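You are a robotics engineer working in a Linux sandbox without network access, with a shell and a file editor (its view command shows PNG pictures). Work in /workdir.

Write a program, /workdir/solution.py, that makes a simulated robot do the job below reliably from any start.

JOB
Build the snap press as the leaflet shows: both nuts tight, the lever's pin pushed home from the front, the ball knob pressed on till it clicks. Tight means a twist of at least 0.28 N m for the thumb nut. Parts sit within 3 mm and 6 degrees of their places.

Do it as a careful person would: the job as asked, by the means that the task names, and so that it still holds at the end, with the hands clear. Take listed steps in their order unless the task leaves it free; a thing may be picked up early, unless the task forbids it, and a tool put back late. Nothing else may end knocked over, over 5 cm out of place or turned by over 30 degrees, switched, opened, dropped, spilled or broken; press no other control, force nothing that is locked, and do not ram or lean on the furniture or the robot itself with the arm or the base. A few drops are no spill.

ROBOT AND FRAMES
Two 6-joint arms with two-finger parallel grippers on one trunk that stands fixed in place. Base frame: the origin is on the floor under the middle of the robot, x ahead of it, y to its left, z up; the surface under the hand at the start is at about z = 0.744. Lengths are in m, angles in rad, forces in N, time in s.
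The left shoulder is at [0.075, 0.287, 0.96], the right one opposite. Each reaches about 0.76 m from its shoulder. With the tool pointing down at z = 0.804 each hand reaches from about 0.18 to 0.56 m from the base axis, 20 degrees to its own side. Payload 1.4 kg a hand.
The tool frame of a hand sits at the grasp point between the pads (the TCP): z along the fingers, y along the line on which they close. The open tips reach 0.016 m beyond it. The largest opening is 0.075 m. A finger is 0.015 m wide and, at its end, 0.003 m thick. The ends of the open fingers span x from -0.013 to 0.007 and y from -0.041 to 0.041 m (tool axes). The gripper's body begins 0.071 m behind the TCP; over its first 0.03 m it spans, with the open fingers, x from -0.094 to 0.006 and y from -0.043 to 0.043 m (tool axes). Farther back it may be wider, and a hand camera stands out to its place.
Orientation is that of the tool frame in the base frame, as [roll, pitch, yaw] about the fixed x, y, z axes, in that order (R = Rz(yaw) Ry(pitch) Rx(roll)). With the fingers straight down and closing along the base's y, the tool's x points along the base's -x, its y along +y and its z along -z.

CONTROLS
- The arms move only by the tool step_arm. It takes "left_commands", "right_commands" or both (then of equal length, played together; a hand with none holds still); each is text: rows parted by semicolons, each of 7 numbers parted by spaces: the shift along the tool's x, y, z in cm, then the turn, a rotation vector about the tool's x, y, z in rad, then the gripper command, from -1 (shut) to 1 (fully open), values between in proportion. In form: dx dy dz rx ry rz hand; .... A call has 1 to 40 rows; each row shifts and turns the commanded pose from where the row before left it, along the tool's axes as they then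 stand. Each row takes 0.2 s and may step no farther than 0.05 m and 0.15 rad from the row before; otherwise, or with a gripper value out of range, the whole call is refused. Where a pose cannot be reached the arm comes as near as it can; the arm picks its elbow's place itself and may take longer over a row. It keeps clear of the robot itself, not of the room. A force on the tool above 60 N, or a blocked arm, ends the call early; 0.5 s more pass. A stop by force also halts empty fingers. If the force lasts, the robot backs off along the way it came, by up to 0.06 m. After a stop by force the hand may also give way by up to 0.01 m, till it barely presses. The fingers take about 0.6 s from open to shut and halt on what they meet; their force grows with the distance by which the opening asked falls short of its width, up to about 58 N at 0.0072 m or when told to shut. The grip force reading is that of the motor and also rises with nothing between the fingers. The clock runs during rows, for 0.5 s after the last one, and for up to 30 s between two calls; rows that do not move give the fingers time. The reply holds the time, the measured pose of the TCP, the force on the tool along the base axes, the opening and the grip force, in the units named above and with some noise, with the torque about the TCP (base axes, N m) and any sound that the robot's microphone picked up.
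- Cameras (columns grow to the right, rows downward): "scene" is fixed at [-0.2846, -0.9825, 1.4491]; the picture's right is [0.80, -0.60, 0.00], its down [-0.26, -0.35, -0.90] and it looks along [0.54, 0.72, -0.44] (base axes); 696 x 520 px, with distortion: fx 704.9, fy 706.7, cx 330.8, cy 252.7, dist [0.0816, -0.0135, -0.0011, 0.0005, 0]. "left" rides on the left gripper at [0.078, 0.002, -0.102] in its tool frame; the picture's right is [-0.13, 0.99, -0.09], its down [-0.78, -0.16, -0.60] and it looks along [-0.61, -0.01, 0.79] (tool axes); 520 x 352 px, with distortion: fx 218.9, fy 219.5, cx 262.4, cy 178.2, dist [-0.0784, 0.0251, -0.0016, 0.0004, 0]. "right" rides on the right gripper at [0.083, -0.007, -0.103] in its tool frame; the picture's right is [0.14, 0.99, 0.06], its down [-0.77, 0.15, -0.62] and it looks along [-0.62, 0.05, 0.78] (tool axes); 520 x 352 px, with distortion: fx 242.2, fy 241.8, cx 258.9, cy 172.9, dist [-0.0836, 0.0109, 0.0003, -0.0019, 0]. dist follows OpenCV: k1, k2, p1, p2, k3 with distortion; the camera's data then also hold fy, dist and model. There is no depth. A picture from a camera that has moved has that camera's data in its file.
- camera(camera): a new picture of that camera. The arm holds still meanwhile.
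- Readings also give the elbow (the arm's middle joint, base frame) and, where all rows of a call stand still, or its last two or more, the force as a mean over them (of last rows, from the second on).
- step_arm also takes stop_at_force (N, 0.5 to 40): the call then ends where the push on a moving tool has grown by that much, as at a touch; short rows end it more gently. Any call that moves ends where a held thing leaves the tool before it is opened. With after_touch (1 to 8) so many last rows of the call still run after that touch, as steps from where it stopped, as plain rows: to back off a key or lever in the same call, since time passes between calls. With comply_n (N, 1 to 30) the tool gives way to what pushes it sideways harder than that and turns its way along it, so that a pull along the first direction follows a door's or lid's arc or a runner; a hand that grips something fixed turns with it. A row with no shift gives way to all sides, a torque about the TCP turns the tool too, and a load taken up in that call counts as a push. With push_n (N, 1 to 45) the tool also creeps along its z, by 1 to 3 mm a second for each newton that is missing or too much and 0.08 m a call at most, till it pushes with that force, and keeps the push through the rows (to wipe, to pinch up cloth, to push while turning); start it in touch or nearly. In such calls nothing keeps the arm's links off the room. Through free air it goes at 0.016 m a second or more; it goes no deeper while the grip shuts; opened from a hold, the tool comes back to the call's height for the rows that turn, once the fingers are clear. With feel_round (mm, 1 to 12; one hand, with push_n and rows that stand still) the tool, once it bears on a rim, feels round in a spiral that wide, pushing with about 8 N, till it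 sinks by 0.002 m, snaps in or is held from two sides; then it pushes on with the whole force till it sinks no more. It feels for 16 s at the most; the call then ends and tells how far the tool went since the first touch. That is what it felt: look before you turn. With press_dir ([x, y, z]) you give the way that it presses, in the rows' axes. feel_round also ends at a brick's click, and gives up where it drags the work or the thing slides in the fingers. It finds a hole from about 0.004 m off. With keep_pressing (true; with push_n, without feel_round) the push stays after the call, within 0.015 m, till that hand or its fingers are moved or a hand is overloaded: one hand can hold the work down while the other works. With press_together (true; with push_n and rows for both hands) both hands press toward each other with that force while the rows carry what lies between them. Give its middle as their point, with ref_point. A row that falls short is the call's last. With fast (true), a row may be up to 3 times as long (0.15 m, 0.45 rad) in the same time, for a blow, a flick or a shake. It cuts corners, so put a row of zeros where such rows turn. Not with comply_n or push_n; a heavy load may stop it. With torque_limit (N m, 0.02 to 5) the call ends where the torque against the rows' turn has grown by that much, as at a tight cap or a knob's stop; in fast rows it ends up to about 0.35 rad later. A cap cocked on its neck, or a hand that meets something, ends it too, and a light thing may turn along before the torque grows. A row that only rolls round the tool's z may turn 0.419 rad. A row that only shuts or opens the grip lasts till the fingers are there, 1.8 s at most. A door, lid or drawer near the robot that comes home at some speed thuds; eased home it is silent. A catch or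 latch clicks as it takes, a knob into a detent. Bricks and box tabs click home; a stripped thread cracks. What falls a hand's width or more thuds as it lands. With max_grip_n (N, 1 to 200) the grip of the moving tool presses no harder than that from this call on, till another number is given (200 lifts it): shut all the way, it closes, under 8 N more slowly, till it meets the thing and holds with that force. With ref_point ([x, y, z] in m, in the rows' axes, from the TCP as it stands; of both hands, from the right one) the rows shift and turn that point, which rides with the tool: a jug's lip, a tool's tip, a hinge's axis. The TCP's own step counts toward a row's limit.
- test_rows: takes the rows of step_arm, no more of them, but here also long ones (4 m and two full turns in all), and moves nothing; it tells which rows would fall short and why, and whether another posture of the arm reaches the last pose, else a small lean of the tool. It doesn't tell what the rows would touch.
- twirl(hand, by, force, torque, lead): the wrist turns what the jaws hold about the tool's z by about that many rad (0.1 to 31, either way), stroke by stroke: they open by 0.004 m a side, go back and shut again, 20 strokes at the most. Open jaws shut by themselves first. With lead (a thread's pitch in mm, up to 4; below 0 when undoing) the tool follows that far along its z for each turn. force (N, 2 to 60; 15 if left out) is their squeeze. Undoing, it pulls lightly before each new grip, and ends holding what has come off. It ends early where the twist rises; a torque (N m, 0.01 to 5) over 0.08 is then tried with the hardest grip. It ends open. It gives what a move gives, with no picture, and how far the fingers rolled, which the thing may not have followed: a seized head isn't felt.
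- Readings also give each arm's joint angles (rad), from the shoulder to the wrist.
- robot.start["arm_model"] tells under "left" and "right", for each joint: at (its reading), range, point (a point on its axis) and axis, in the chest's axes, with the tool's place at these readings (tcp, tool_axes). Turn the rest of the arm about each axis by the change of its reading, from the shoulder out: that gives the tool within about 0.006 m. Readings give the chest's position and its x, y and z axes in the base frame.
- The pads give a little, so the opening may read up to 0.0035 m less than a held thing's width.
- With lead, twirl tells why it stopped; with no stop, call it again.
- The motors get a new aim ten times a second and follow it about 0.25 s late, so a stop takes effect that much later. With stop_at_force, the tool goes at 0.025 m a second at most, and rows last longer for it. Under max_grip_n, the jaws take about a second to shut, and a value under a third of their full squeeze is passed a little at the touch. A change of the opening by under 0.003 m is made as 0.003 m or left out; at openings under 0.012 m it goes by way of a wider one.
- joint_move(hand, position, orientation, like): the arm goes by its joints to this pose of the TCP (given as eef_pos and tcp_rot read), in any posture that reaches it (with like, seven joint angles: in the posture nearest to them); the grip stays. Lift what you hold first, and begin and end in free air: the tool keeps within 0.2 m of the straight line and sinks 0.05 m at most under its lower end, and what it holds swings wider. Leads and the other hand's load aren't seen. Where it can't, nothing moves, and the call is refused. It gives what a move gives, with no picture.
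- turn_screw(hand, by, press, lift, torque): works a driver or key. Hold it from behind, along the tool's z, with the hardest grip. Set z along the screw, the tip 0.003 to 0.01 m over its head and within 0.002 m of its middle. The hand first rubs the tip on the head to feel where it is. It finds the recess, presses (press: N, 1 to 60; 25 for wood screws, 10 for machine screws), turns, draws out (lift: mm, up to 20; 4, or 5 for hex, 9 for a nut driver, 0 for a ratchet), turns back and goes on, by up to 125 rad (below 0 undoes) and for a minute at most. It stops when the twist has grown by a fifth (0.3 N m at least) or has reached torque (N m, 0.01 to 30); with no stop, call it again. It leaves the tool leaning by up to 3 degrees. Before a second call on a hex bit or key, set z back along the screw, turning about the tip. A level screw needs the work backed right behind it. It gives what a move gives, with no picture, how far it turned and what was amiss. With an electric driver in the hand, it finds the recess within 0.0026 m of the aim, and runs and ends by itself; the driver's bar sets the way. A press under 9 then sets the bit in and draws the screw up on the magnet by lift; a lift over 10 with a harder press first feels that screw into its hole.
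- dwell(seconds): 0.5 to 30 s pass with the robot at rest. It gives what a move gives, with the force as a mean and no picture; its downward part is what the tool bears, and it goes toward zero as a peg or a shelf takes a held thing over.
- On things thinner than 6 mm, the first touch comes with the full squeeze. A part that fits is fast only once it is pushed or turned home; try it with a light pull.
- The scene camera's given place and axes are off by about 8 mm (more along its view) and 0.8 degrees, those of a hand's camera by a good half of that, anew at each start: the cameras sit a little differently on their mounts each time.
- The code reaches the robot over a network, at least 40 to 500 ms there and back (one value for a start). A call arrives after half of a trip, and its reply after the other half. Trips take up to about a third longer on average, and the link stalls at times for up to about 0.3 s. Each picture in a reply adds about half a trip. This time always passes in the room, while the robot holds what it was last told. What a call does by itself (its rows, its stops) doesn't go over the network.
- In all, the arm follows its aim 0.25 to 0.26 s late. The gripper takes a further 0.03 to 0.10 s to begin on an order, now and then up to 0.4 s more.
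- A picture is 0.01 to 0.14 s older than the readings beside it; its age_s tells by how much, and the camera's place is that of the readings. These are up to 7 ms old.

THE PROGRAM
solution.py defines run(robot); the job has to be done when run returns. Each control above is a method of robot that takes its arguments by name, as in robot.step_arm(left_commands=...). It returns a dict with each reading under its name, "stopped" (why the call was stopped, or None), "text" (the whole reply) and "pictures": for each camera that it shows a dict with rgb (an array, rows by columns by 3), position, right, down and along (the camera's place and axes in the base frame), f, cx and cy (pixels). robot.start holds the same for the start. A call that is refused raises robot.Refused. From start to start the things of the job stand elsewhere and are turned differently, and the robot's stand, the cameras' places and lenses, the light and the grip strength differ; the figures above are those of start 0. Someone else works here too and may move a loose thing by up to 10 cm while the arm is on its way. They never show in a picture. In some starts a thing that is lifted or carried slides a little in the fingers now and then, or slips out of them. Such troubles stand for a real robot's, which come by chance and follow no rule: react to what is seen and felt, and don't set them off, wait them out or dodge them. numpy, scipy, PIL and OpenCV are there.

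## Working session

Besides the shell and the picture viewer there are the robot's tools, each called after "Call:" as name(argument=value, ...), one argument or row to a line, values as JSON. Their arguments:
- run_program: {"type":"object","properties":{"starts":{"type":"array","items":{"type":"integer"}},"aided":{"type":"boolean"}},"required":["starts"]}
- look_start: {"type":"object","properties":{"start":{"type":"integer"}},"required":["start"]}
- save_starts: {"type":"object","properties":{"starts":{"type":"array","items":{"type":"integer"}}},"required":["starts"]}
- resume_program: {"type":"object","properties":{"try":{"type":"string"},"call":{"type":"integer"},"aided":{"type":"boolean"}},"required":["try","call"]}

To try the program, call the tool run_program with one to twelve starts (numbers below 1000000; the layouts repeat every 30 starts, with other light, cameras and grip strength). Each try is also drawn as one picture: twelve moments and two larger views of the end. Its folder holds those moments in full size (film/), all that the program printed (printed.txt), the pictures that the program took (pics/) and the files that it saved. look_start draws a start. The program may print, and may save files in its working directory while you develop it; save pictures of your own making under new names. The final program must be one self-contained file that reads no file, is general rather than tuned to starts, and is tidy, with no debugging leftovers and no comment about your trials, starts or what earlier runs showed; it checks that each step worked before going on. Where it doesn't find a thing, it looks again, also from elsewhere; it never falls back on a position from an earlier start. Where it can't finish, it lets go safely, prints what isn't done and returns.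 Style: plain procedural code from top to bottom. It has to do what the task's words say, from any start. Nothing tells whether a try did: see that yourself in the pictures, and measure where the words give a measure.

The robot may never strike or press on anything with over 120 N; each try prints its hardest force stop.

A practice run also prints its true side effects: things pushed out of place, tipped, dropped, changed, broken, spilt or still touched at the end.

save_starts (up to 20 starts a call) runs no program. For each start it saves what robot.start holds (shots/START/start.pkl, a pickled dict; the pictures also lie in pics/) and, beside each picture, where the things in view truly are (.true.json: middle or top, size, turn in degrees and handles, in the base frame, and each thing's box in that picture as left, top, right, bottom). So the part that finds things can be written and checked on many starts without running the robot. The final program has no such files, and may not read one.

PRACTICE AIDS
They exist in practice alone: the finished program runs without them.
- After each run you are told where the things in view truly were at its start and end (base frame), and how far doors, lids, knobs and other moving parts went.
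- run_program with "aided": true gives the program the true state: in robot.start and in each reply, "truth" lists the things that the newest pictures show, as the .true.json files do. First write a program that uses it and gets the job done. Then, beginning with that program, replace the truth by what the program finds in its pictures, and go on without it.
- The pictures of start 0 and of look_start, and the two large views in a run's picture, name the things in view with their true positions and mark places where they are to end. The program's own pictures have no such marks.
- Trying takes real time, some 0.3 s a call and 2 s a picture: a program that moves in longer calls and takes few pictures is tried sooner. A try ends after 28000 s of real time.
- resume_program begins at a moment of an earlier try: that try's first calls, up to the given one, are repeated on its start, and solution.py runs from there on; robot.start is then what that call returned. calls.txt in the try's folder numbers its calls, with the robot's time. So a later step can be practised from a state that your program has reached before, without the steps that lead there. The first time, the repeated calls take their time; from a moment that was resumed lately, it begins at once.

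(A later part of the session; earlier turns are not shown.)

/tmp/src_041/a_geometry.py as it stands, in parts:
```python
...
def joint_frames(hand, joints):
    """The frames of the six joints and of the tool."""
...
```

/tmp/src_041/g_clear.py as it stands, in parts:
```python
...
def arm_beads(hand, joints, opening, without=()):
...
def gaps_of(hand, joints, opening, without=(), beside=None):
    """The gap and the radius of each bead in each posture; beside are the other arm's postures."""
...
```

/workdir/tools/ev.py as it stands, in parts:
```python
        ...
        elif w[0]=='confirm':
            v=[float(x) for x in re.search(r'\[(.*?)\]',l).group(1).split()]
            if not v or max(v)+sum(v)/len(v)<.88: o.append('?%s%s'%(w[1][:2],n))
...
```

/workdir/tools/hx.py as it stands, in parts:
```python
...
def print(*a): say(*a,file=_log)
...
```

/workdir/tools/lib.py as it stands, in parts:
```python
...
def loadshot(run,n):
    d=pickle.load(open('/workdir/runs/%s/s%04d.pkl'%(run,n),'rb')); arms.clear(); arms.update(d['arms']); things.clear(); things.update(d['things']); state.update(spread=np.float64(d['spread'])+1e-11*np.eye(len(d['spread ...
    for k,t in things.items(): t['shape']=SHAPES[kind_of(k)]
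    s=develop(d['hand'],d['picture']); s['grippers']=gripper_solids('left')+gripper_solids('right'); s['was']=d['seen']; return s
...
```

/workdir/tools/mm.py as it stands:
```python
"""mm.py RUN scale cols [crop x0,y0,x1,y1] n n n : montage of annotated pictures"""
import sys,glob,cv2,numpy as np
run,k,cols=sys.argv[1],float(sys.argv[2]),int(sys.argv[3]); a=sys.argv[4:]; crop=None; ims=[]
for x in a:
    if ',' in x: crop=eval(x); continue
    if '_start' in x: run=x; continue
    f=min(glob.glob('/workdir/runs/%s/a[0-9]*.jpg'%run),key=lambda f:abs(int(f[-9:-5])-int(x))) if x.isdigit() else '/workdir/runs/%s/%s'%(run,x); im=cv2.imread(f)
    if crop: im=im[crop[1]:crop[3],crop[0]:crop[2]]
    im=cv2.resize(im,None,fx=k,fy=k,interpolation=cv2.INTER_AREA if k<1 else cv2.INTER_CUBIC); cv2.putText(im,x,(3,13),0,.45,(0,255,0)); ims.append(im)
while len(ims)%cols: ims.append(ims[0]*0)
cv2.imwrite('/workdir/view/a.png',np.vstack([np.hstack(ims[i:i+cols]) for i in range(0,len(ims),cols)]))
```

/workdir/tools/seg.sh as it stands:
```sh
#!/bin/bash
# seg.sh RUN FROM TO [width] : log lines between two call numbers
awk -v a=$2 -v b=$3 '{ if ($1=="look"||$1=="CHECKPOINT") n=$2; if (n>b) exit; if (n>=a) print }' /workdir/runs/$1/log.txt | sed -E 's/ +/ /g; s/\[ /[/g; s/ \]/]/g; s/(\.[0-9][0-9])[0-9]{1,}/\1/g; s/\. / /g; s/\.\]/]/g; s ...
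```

```bash
cd /workdir/tools; python - <<'E'
from lib import *
import lib
for r,n in(('041_start37',811),('041_start48',827),('041_start64',1167)):
    s=loadshot(r,n); h='left'; a=arms[h]; c,rad=arm_beads(h,a['joints'][None],a['width']); g=gaps_of(h,a['joints'][None],a['width'])[0][0]
    k=np.argsort(g)[:2]; print(r,a['joints'].round(2),a['tool'][:3,3],a['tool'][:3,2].round(2),[(int(i),(g[i]*1000).round(),c[0,i].round(3)) for i in k],len(g)); print('   right',arms['right']['tool'][:3,3], [f[:3,3].round(2) for f in joint_frames(h,a['joints'])[2:4]])
E
python - <<'E'
import re
for r,ns in(('041_start37',(810,812)),('041_start64',(1166,))):
    for l in open('/workdir/runs/%s/calls.txt'%r):
        if l.split()[0].isdigit() and int(l.split()[0]) in ns: print(l.strip())
E
ls ../runs/041_start37/film; grep -n "leant" ../runs/041_start37/printed.txt | head -3; cd ..; tools/seg.sh 041_start64 1162 1172 100
```

```text
041_start37 [ 0.34  0.59  0.14  0.91 -0.5  -1.43] [0.459 0.316 0.866] [ 0.14 -0.47 -0.87] [(84, np.float64(5.0), array([0.487, 0.452, 0.987])), (82, np.float64(14.0), array([0.466, 0.445, 1.032]))] 91
   right [ 0.302 -0.346  1.029] [array([0.22, 0.36, 1.18]), array([0.43, 0.43, 1.06])]
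041_start48 [ 0.15  0.96 -0.43  1.34 -0.39 -0.87] [0.457 0.255 0.852] [-0.22 -0.44 -0.87] [(84, np.float64(1.0), array([0.572, 0.371, 0.956])), (81, np.float64(3.0), array([0.533, 0.366, 1.045]))] 91
   right [ 0.284 -0.341  1.038] [array([0.29, 0.34, 1.11]), array([0.53, 0.37, 1.04])]
041_start64 [ 0.22  0.81 -0.26  1.04 -0.37 -1.34] [0.496 0.302 0.858] [ 0.02 -0.38 -0.92] [(84, np.float64(1.0), array([0.556, 0.422, 0.989])), (82, np.float64(7.0), array([0.536, 0.417, 1.035]))] 91
   right [ 0.288 -0.334  1.037] [array([0.27, 0.35, 1.14]), array([0.5 , 0.4 , 1.07])]
810 1464.7 s step_arm
812 1466.2 s step_arm
1166 1971.7 s step_arm
00_0s.png
01_58s.png
02_122s.png
03_172s.png
04_277s.png
05_397s.png
06_616s.png
07_852s.png
08_1056s.png
09_1238s.png
10_1526s.png
11_1719s.png
 look 1164 r 
carry pin 0.4
pick lever left 0.8 skew 0
 [1166] the left forearm leant on something, up to 6 N
 look 1167 l le59
 look 1169 l le56
```

```bash
cd /workdir; tools/seg.sh 041_start49 776 930 110 | grep -v '^ \[' | grep -v '^ look' | head -30; grep 'look' runs/041_start49/log.txt | awk '$2>776 && $2<930 {printf "%s%s:%s ", $2,$3,$NF}'; tools/seg.sh 041_start49 1030 1040 110 | grep -v '^ \['
```

```text
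carry lever 0.1
entered lever 1
 place [0.5 -3.1 11.7 -1.6 -0.7 -0.3]
 place [0.5 -3.4 11.4 -1.4 -0.9 -0.1]
 place [0.5 -3.2 11.4 -1.5 -1 -0.2]
 place [0.7 -3.2 11.1 -1.7 -0.9 -0.2]
 place [0.6 -2.8 11 -2 -0.8 -0.2]
 place [0.6 -3.1 11.3 -2.6 -0.4 -0.5]
 place [0.6 -3.1 11.4 -2.6 -0.5 -0.3]
 place [1 -3.2 11.3 -2.6 -0.6 -0.2]
entered pin 1
 pressed [0.7 0.2 0.8 -2 -1.4 -0]
 pressed [0 -1.5 0.2 -0.7 0.2 -0]
confirm pin [0.64] [0 0.1 0 -0.2 -0.6 0]
confirm lever [0.64 0.41] [0.1 0 10.4 -7 0.4 -0.7]
pick pin right 1.6 skew 0
grip pin right w 16.5 15.5 s 0.94 [-1.2 -0.3 -1.1]
 pressed [0.5 -0.2 0.6 0.2 0.4 -0]
 pressed [0.6 -0.3 0.9 0.2 -3.3 0.6]
confirm pin [0.55] [-0.2 0 -0.2 -0.3 1.4 0]
confirm lever [0.24] [0 0 -0.5 0 0 0]
779l:l 782l:fe73 783r:di85 787l:fe88 788r:di83 809l:fe72 810r:di67 812l:fe73 813r:di66 815l:fe74 816r:di66 818l:fe73 819r:di65 821l:fe69 822r:di66 824l:fe71 825r:di66 827l:fe69 828r:di65 830l:fe69 831r:di65 833r:di64 834l:fe67 838r:di82 839l:fe70 858l:fe70 859r:fe78 875l:fe71 876r:fe74 880r:fe74 884l:fe73 887r:di68 889r:di65 893r:di71 898r:di72! 909l:di64 910r:di67 922l:di64 923r:di70 927r:di67  look 1032 l ba67 he53 sp66 nu50 lo55 gu57 di63
 look 1033 r ba64 he64 sp70 sp68 nu54 nu68 lo76 ra56 gu67 di70
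 pressed [0.1 0.2 0 -1 -1.5 0]
 look 1037 r ba57! he65 sp67 sp68 pe79 ra75 nu52 nu64 lo73 ra52 gu59 le42 di63
confirm pin [0.66] [0 0.1 0.4 1.2 1.3 0]
confirm lever [0.43] [0.1 0 1.2 -6.8 -1.5 0.2]
DONE lever [0.1 0 1.2 -6.8 -1.5 0.2]
DONE pin [0 0.1 0.5 1.2 1.3 0]
CHECKPOINT 1037 11 knob t=1863
pick knob left 0.9 skew 0
 look 1040 l pe79 ra78 kn79
```

```bash
cd /workdir; tools/seg.sh 041_start49 788 813 110 | grep '^ \[' | tail -16;  python tools/mm.py 041_start49 0.6 2 809 810 893 1037
```

```text
 [-1 -2.2 17.8] [0.9 0 -2.5] [0.2 1.3 15.2] [0.8 5.2 0.3] [1.6 -0.6 -1.6]
 [0 -2.8 17.8] [1.35 0 -2.5] [0.4 1.6 16.9] [0.9 5.2 0.3] [-2 0.9 -1.6]
 [1 -3.6 17.8] [1.8 0 -2.5] [0.9 1.8 15.1] [1.2 5.4 0.3] [-2 -0.3 -1.2]
 [2 -4.5 17.8] [2.25 0 -2.5] [0.9 1.4 15.1] [1.1 5.4 0.3] [-3.2 0.8 -1.5]
 [3 -5.3 17.8] [2.7 0 -2.5] [0 -1.8 14.3] [1.3 5.4 -0.2] [-4.1 1.6 -1.1]
 [0 -1 9.8] [0 0 0] [-0.3 -1.8 12.6] [-0.2 0.1 -0] [1.6 -1.2 -1.5]
 [0 -1 9.8] [0 0 0] [-0.8 -1.3 11.6] [0 0.2 -0] [0.9 -0.6 -0.5]
 [-0.8 -1 0] [0 0 0] [0.9 -3.8 10.2] [-1 -0.6 -0.1] [-0.4 1.3 3.1]
 [-0.8 -1 0] [-0.29 0.27 -1.5] [-0.3 -3.6 10.1] [-1.8 0 -1.1] [-0.5 0.1 3.2]
 [-0.8 -1 0] [0 0 0] [0.4 -5.3 11.6] [-2 -0.2 -0.2] [-0.7 0.6 4.1]
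 [-0.8 -1 0] [-0.29 0.27 -1.5] [-0.7 -3.5 10] [-1.7 -0.1 -0.8] [0.1 0 2.8]
 [-0.8 -1 0] [0.07 -0.79 -3] [0.7 -6 12.3] [-1.5 -2.8 1.5] [2.3 0.9 5]
 [-0.8 -1 0] [0.73 0.95 -4.5] [0 -4.5 11.8] [0.6 2 -1.8] [-2.2 -1 3.2]
 [0 0 0] [0 0 0] [0 -4.8 11.8] [-1.6 -0.4 -0.7] [1.3 -0.3 4]
 [0 0.8 -0.8] [0 0 0] [0.1 -2.7 10.2] [-1.4 -0.6 -0.2] [-0.3 0.1 1.1]
 [0 1.6 -1.6] [0 0 0] [0.7 -3.4 11.3] [-1.5 -0.9 -0.1] [-1 0.5 1.7]
```

View /workdir/view/a.png

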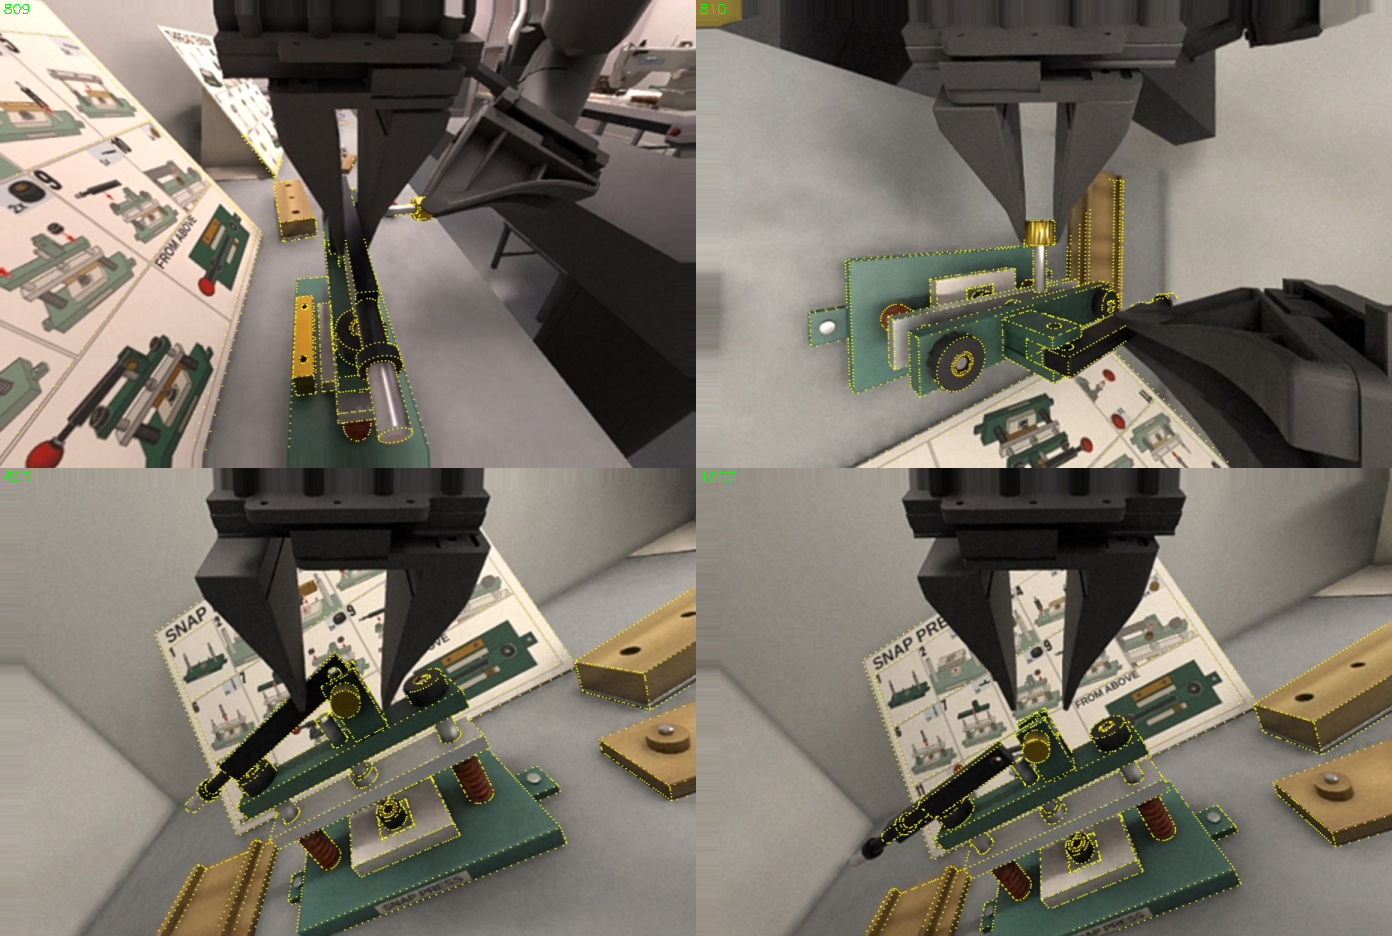

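```bash
cd /workdir; cat > tools/trk.py <<'E'
"""trk.py RUN FROM TO [width]: compact tracks of part moves"""
import re,sys,numpy as np
def nums(s): return np.array([float(x) for x in s.split()])
n=0; out=[]; a,b=int(sys.argv[2]),int(sys.argv[3]); last=None
for l in open('/workdir/runs/%s/log.txt'%sys.argv[1]):
    w=l.split()
    if w and w[0] in('look','CHECKPOINT'): n=int(w[1])
    if n>b: break
    if n<a: continue
    m=re.findall(r'\[(.*?)\]',l)
    if l.startswith('       [') and len(m)==5:
        r=[nums(x) for x in m]; p='%.0f,%.0f,%.1f'%tuple(r[2]); p=p.replace('-0,','0,')
        if r[1][2]==-2.5:
            if not r[1][:2].any() and np.abs(r[3][:2]).max()>3: out.append('\n%d D(%.0f,%.0f)'%(n,*r[3][:2]))
            out.append(p)
        elif r[1][2]>0: out.append('UP%.1f'%r[2][2])
        else: out.append('%.0fN:%s'%(abs(r[1][2]),p))
    elif w and w[0] in('entered','Trying','slid?','confirm','tighten','place'): out.append('\n'+re.sub(r' +',' ',l.strip())[:90])
print(' '.join(out)[:int(sys.argv[4]) if len(sys.argv)>4 else 2500])
E
python tools/trk.py 041_start64 1175 1247; python tools/trk.py 041_start64 1335 1372 900;  python tools/mm.py 041_start64 0.55 2 1187 1188
```

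```text
0N:1,1,25.8 
1188 D(0,-5) 2,0,18.7 -1,-2,19.8 -4,-2,19.6 0N:0,-4,23.2 2N:2,-4,22.1 3N:-3,-7,21.5 0N:-5,-8,21.9 
1199 D(2,-4) 1,5,5.1 0N:1,8,16.5 
1210 D(-0,-4) 1,-1,18.4 -2,0,18.6 -3,0,18.7 0N:0,-3,21.8 2N:1,-1,20.8 3N:-4,-4,20.1 0N:-7,-5,19.4 
1226 D(2,-4) -1,5,6.0 0N:-1,8,16.2 
1237 D(-0,-4) 0,0,17.6 -2,-1,18.3 -2,-2,18.3 -6,-1,18.2 0N:-11,1,17.8 
1247 D(-0,-4) 0,0,18.2 0,1,18.3 0,5,12.7 UP40.2 
Trying again: the lever does not go in
0N:-1,2,23.4 
1342 D(-0,-5) 1,0,18.2 1,1,19.1 0,1,18.7 -2,4,6.5 
entered lever 1 0N:3,2,3.1 0N:3,1,3.4 2N:4,2,2.8 3N:0,1,2.2 4N:13,4,9.3 0N:5,2,4.9 
place [-0.4 1.7 0.5 -1.7 -1.2 0.3] 0N:4,3,1.9 
place [-0.5 1.9 0.4 -0.4 -0.9 0.1] 0N:2,2,1.4 
place [-0.5 1.7 0.3 0.1 -0.8 -0. ] 0N:1,1,1.3 
place [-0.6 1.6 0.6 0. -0.7 -0.2] 0N:0,1,1.0 
place [-0.5 1.5 0. 0.1 -0.5 -0.4] 0N:0,2,0.3
```

View /workdir/view/a.png

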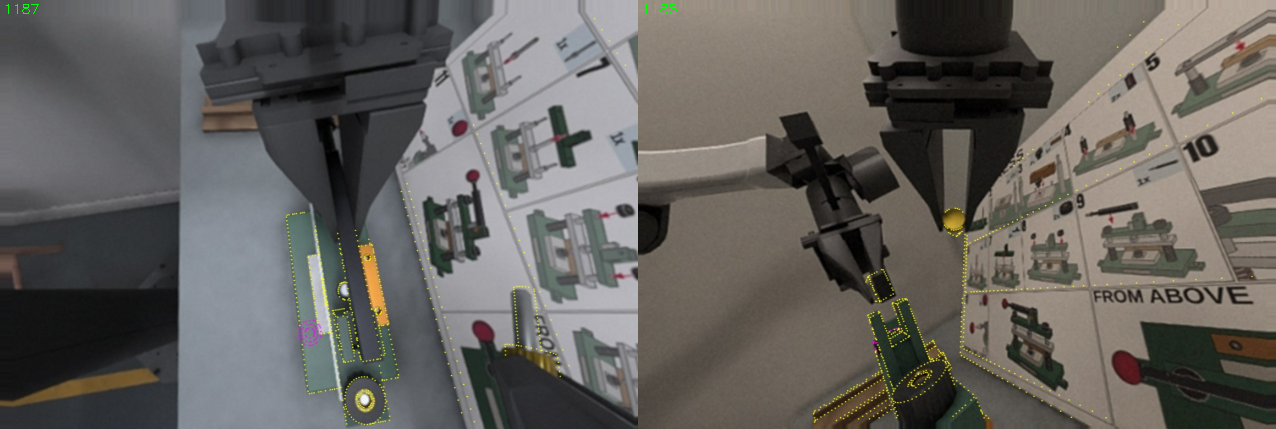

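```bash
cd /workdir; python tools/trk.py 041_start30 540 720 2600; echo; echo; python tools/trk.py 041_start40 875 991 2200; echo; grep -h '^tighten' runs/041*/log.txt | awk '{printf "%s%s:%s/%s/%s ",$3,substr($4,1,1),$5,$6,$7}'
```

```text
0N:-4,-3,18.3 
550 D(4,-2) -3,-4,10.6 -3,-3,11.9 -3,-3,12.1 5,6,14.1 0N:5,5,18.6 
561 D(2,-4) -3,-3,10.9 -3,-2,12.3 9,5,14.3 0N:9,5,21.4 
571 D(4,0) -2,-5,10.6 -1,-4,12.5 -1,-4,12.3 3,4,14.0 2,4,13.0 3,3,13.2 3,2,13.1 UP30.2 0N:1,2,23.4 0N:0,1,17.3 0N:0,1,22.6 
586 D(-5,3) 0,0,9.8 0,0,11.2 0,0,11.3 0,0,11.5 1,1,11.6 0,0,11.6 0,0,11.8 0,0,11.6 0,0,11.8 1,0,12.1 0,0,12.3 -1,0,12.5 UP19.5 0N:2,5,17.9 
604 D(4,-2) -1,-2,11.7 0,-2,12.9 0,-1,13.6 0,-1,13.5 1,-1,13.6 1,-1,13.5 1,-1,13.1 1,0,13.4 0,0,13.3 -1,0,12.9 0,0,12.6 -1,0,12.6 UP18.2 0N:1,3,18.5 
625 D(2,-4) -4,-2,10.9 -4,-2,12.3 8,5,13.0 UP36.6 
Trying again: the nut 1 does not go in 
slid? nut 1 [0.3 0.35] [0.46 0.62] 
Trying again: the nut 1 has turned in the fingers 0N:0,1,18.5 
645 D(4,0) -2,-5,10.7 -2,-3,12.2 -1,-2,12.4 0,-2,12.7 0,0,12.8 1,4,12.4 0,4,12.9 1,5,12.9 2,4,13.4 UP31.8 0N:2,3,21.7 0N:1,2,19.4 0N:2,3,20.8 
slid? nut 1 [0.44 0.37] [0.51 0.62] 
Trying again: the nut 1 has turned in the fingers 0N:-1,5,17.5 
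676 D(2,-4) -4,-5,10.2 -4,-4,12.3 -2,-4,12.4 0,0,11.5 0,1,11.4 -1,1,11.4 -1,1,11.1 -1,1,10.9 -1,1,10.9 0,0,11.9 -1,0,12.2 1,1,12.2 UP10.9 
entered nut 1 1 
confirm nut 1 [0.67 0.76] [ 0.2 0.1 9.7 -0.1 0.7 -0. ] 
tighten nut 1 left 32 0 9.7



slid? nut 2 [0.48 0.26] [0.47 0.53] 0N:0,-6,15.0 
slid? nut 2 [0.6 0.3] [0.55 0.5 ] 
889 D(4,1) -3,-6,4.4 0N:0,-5,20.0 
slid? nut 2 [0.57 0.23] [0.5 0.46] 
895 D(-6,1) -3,1,3.2 -4,1,3.1 -3,1,3.1 -2,1,3.3 UP17.3 0N:5,7,19.6 
slid? nut 2 [0.53 0.24] [0.48 0.42] 
906 D(3,3) -1,-6,5.4 0N:-4,-6,13.7 
slid? nut 2 [0.5 0.22] [0.46 0.46] 
917 D(-5,-1) -6,-1,5.3 0N:-8,-1,16.6 
slid? nut 2 [0.58 0.3 ] [0.54 0.48] 
923 D(4,1) -5,-7,5.5 0N:-4,-7,20.6 
slid? nut 2 [0.58 0.37] [0.57 0.48] 
930 D(-6,1) -3,2,5.2 -3,-1,4.1 -2,-2,4.6 -2,-2,4.7 UP19.7 UP38.5 
Trying again: the nut 2 does not go in 0N:-10,-5,18.6 
949 D(3,-0) -12,-9,-2.8 0N:-11,-8,21.7 
956 D(-5,4) -3,-2,4.3 -7,-8,-1.1 -8,-8,-4.6 -11,-8,-6.1 UP12.3 0N:-4,-2,20.6 
slid? nut 2 [0.17 0.33] [0.46 0.45] 
969 D(-6,2) -7,-2,-1.0 0N:-10,-3,16.6 
slid? nut 2 [0.49 0.36] [0.52 0.53] 
975 D(4,2) -6,-8,-1.5 0N:-8,-8,16.2 
slid? nut 2 [0.31 0.67] [0.59 0.61] 
983 D(3,-1) -10,-8,0.8 0N:-6,-6,24.0 
slid? nut 2 [0.48 0.33] [0.51 0.53] -5,-19,28.8 UP21.1 
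Trying again: the nut 2 does not go in

1l:32/0/9.7 2r:10/30/9.3 1l:31/8/10.5 2r:15/75/9.8 1l:16/23/9.5 1l:17/23/0 1l:17/23/1.1 1l:17/23/0.7 2r:8/38/10.0 1r:27/15/7.9 2r:15/45/7.8 1l:33/8/8.5 2l:11/8/8.8 1l:32/0/7.4 2r:10/30/8.0 1l:27/8/9.2 2r:14/75/9.6 1l:33/8/9.1 2l:14/0/9.1 1l:34/8/7.6 2l:13/0/8.1 1l:31/8/8.3 2r:13/38/8.3 1l:19/75/7.9 1l:19/75/1.1 1l:7/38/1.2 2r:9/38/9.0 1l:32/0/8.1 2r:10/30/8.5 
```

```bash
cd /workdir; wc -l src/*.py; cat src/k_fitting.py src/l_nuts.py
```

```text
   161 src/a_geometry.py
   127 src/b_shapes.py
   193 src/c_belief.py
   219 src/d_vision.py
   144 src/e_search.py
    94 src/f_motion.py
   119 src/g_clear.py
   247 src/h_grasps.py
   211 src/i_looking.py
   269 src/j_handling.py
   121 src/k_fitting.py
    66 src/l_nuts.py
   182 src/m_job.py
  2153 total
# ---------------------------------------------------------------- fitting parts
# The joints stick and slip by more than the parts' clearance. So a part is leaned, set down short of
# its opening and dragged across it: its edge dips in, and the opening guides it.

PEGS = ('lower die', 'ram', 'lever', 'pin')
# These have entered if they go so deep under no more than such a push.
PRESS_FITS = {'pin': (0.005, 22), 'knob': (0.011, 8)}
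LEAN = 5 * DEG
# The die table goes corner first, the knob downward: the lever would give way to any other side.
WAYS_ACROSS = {'die table': turn(EZ, (45, 135, 225, 315)), 'knob': turn(EZ, (75, 90, 105))}


def over_seat(name, offset, lean=(0, 0, 0)):
    return tool_for(name, seat_of(name) @ leading_end(name) @ pose(offset, lean) @ inverse(leading_end(name)))


def move_part(name, offset, lean=(0, 0, 0), force=None):
    hand, point = things[name]['hand'], (frame_of(name) @ leading_end(name))[:3, 3]
    glide(hand, over_seat(name, offset, lean), 0.004, None if force is None else torques_for(hand, point, seat_of(name)[:3, :3] @ force))
    print('      ', (np.array(offset) * 1000).round(1), force, (offset_of(name) * 1000).round(1), rel(name)[3:].round(1), arms[hand]['force'])
    return offset_of(name)


def ways_across(name, mouth):
    """The directions in which a part can be dragged, each with its lean, the best first."""
    hand, kind = things[name]['hand'], kind_of(name)
    ways = WAYS_ACROSS.get(kind, ROUND[::2] if PINCHES[kind][0] is ROUND else TWO_WAYS)[:, :3, 0]
    leans = np.cross(EZ, ways) * (LEAN if kind in PEGS else -LEAN)
    joints = joints_wanted(hand, over_seat(name, mouth * EZ, leans))
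    gaps = gaps_of(hand, joints, arms[hand]['width'], [name])[0].min(1)
    in_plane = np.abs(ways @ (inverse(things[name]['frame'])[:3, 1]))
    order = np.argsort(in_plane - 10 * np.minimum(room_to_move(joints), 0.1) - 300 * np.minimum(gaps, 0.003))
    return [(ways[k], leans[k]) for k in order[:4] if k == order[0] or room_to_move(joints[k]) > -0.05]


def drag_in(name, mouth, way, lean, hands):
    side, hover = np.cross(EZ, way), (mouth + 0.004) * EZ - 0.003 * way
    move_part(name, offset_of(name) * (1, 1, 0) + (mouth + 0.008) * EZ, lean, np.zeros(3))
    move_part(name, hover + 0.002 * EZ, lean)
    watch(name, hands)
    for _ in range(6):
        miss = move_part(name, hover, lean) - hover
        if abs(miss @ side) < 0.0006 and length(miss) < 0.002:
            break
    aside = np.zeros(3)
    for step in range(9):
        offset = move_part(name, (mouth - 0.001) * EZ + (step - 3) * MM * way + aside, lean, 0.45 * step * way - 2.5 * EZ)
        aside -= 0.5 * side * (offset @ side)
        if offset[2] < mouth - 0.004 or offset @ way > 0.003:
            break
    if length(offset[:2]) > (0.008 if name == 'pin' else 0.005):
        return False
    if name == 'pin':
        move_part(name, offset - 0.002 * EZ, lean, 0.2 * step * way - 7 * EZ)
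    if name in PRESS_FITS:
        depth, most = PRESS_FITS[name]
        return press_in(name, mouth - depth, most)
    return start_thread(name, mouth) if kind_of(name) == 'nut' else sink(name, mouth - 0.009, 3)


def sink(name, level, tries):
    """Lowers a part that has found its opening, rocking it and pressing harder where it sticks."""
    offset, stuck = offset_of(name), 0
    centre, lowest = np.clip(offset[:2], -0.001, 0.001), offset[2]
    while offset[2] > level + 0.002 and stuck < tries:
        rock = min(stuck, 3) * np.array([np.cos(2.4 * stuck), np.sin(2.4 * stuck), (-1) ** stuck])
        offset = move_part(name, (*centre, max(level, offset[2] - 0.015)), rock * DEG, rock * (0.4, 0.4, 0) - 1.5 * stuck * EZ)
        stuck, lowest = (0, offset[2]) if offset[2] < lowest - 0.0015 else (stuck + 1, lowest)
    return stuck < tries


def press_in(name, level, most):
    """Pushes a tight part in as far as a level or a click, rocking it and pushing harder where it sticks."""
    offset = offset_of(name)
    push, centre, astray = (7, offset[:2] / 2, 0.009) if name == 'pin' else (4, np.zeros(2), 0.014)
    for step in range(30):
        if offset[2] < level or push > most or length(offset[:2]) > astray or things[name]['fast']:
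            break
        rock = 1.2 * DEG * np.array([np.cos(2.4 * step), np.sin(2.4 * step), (-1) ** step]) * (offset[2] > 0.003)
        before, offset = offset, move_part(name, (*centre, offset[2] - 0.002), rock, -push * np.r_[(offset[:2] - centre) / 0.1, 1])
        push += most if state['readings']['stopped'] else 3 * (offset[2] > before[2] - 0.001)
    return offset[2] < level or things[name]['fast']


def call_other_eye(name, mouths):
    """Brings the other hand's camera to where the part goes in; gives the hands that see it."""
    hand, form = things[name]['hand'], things[name]['shape']
    other = OTHER[hand]
    points = apply(seat_of(name) @ shift(z=mouths[-1] + 0.008), form['rim'][form['rim'][:, 2] < form['low'][2] + 20, :3] * MM)
    tools = over_seat(name, np.outer(np.linspace(0, mouths[0] + 0.02, 4), EZ))
    beside = joints_wanted(hand, np.array([*tools, backed_off(tools[0], 0.035)]))
    return [hand] + [other] * face(other, points, 0.12 + form['high'][1] * 0.5 * MM, [camera_frame(hand)], [name], beside)


def insert(name):
    """Brings a held part over its seat and into each opening on its way; gives the hands that see it."""
    hand, mouths, outside = things[name]['hand'], np.array(SEATS[name][2]) * things[name]['size'] * MM, not is_engaged(name)
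    things[name]['tried'].append(over_seat(name, np.zeros(3)))
    park(OTHER[hand])
    if outside:
        go(hand, joints_wanted(hand, over_seat(name, (mouths[0] + 0.018) * EZ)))
    hands = [hand, OTHER[hand]] if name == 'pin' else call_other_eye(name, mouths)
    watch(name, hands)
    if outside:
        move_part(name, (mouths[0] + 0.008) * EZ)
    for mouth in mouths[kind_of(name) in ('spring', 'guide bar'):]:
        ways = ways_across(name, mouth)
        for attempt in range(7):
            if attempt == 6 or not sink(name, mouth + 0.008, 6):
                draw_back(name)
                raise Trouble('the %s does not go in' % name)
            if not attempt and offset_of(name)[2] < mouth - 0.006 or drag_in(name, mouth, *ways[attempt % len(ways)], hands):
                break
        print('entered', name, attempt + 1)
    return hands


def draw_back(name):
    move_part(name, offset_of(name) * (1, 1, 0) + (SEATS[name][2][0] + 20) * MM * EZ, force=EZ)


# ---------------------------------------------------------------- the nuts

TIGHT = 0.28
PITCH = 1.25
STEP = 7.5
STROKE = turn(EZ, -np.arange(0, 600, STEP))


def widest_stroke(name, holds):
    """Of the holds (hand, grasp, width), the hand that turns a nut farthest at one go, and its tool poses in the seat's frame."""
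    strokes = []
    for hand, grasp, width in holds:
        tools = STROKE @ grasp
        costs = cost_of(name, hand, seat_of(name) @ tools, np.full(len(tools), width + 3 * JAW_PLAY), 0.02 * EZ)
        for limit in (1.2, 5):
            for run in np.split(np.arange(len(tools)), np.flatnonzero(costs > limit)):
                if len(run) > 3:
                    strokes.append((len(run) / limit * (limit + 0.8 - costs[run[1:]].mean()) / limit, hand, tools[run[1:]]))
    if not strokes:
        raise Trouble('no hand can turn the ' + name)
    return max(strokes, key=lambda stroke: stroke[0])[1:]


def start_thread(name, mouth):
    """Turns a nut on a little and tries it with a light pull."""
    for angle in (0, -15, -30):
        low = move_part(name, (mouth - 0.003) * EZ, angle * DEG * EZ, -2.5 * EZ)
    high = move_part(name, low + 0.004 * EZ, -30 * DEG * EZ, 3.5 * EZ)
    return high[2] < low[2] + 0.0025 and length(high[:2]) < 0.006


def tighten(name):
    """Runs a nut down with a grip that slips on it once it is snug, then twists it tight with the full grip."""
    hand, tools = widest_stroke(name, [(hand, *hold) for hand in HANDS for hold in zip(*grasps_of(name, hand)[:2])])
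    arm, size, snug = arms[hand], things[name]['size'] * MM, False
    width, height = 28 * size, max(offset_of(name)[2], 0)
    print('tighten', name, hand, len(tools), round(np.arccos(-tools[0, 2, 2]) / DEG), round(height * 1000, 1))
    park(OTHER[hand])
    arm['opening'] = width + 3 * JAW_PLAY
    go(hand, joints_wanted(hand, backed_off(seat_of(name) @ shift(z=height) @ tools[0], 0.035)))
    if look(hand)['seen'].get(name, 1) < 0.2:
        things[name]['lost'] = True
        raise Trouble('the %s is not to be seen on its stud' % name)
    for _ in range(int(16 * 360 / STEP / (len(tools) - 1))):
        stroke = seat_of(name) @ shift(z=max(height, 0) + 0.001) @ tools
        glide(hand, stroke[0], 0.006)
        set_jaws(hand, 0 if snug else width - 0.003)
        if arm['width'] < width - 0.005:
            break
        for part in np.array_split(stroke[1:], len(stroke) - 1 if snug else 1):
            kept_hold = follow(hand, joints_wanted(hand, part), np.zeros(6))
            height -= len(part) * STEP / 360 * PITCH * size
            twist, squeeze = arm['torque'][2], arm['squeeze']
            print('      stroke %.1f mm %.2f Nm' % (height * 1000, twist), arm['width'], arm['squeeze'], arm['force'])
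            if twist > 2 * TIGHT:
                break
        if snug and twist > 2 * TIGHT:
            things[name]['fast'] = True
            break
        set_jaws(hand, width + 3 * JAW_PLAY)
        follow(hand, joints_wanted(hand, stroke[::-1]))
        snug = twist > 0.6 * TIGHT or height < -0.0015 or not kept_hold or squeeze < 2
    withdraw(hand, width + 3 * JAW_PLAY)
    find_in_seat(name, [look(hand, ['base', 'head'])], things[name]['fast'])
```

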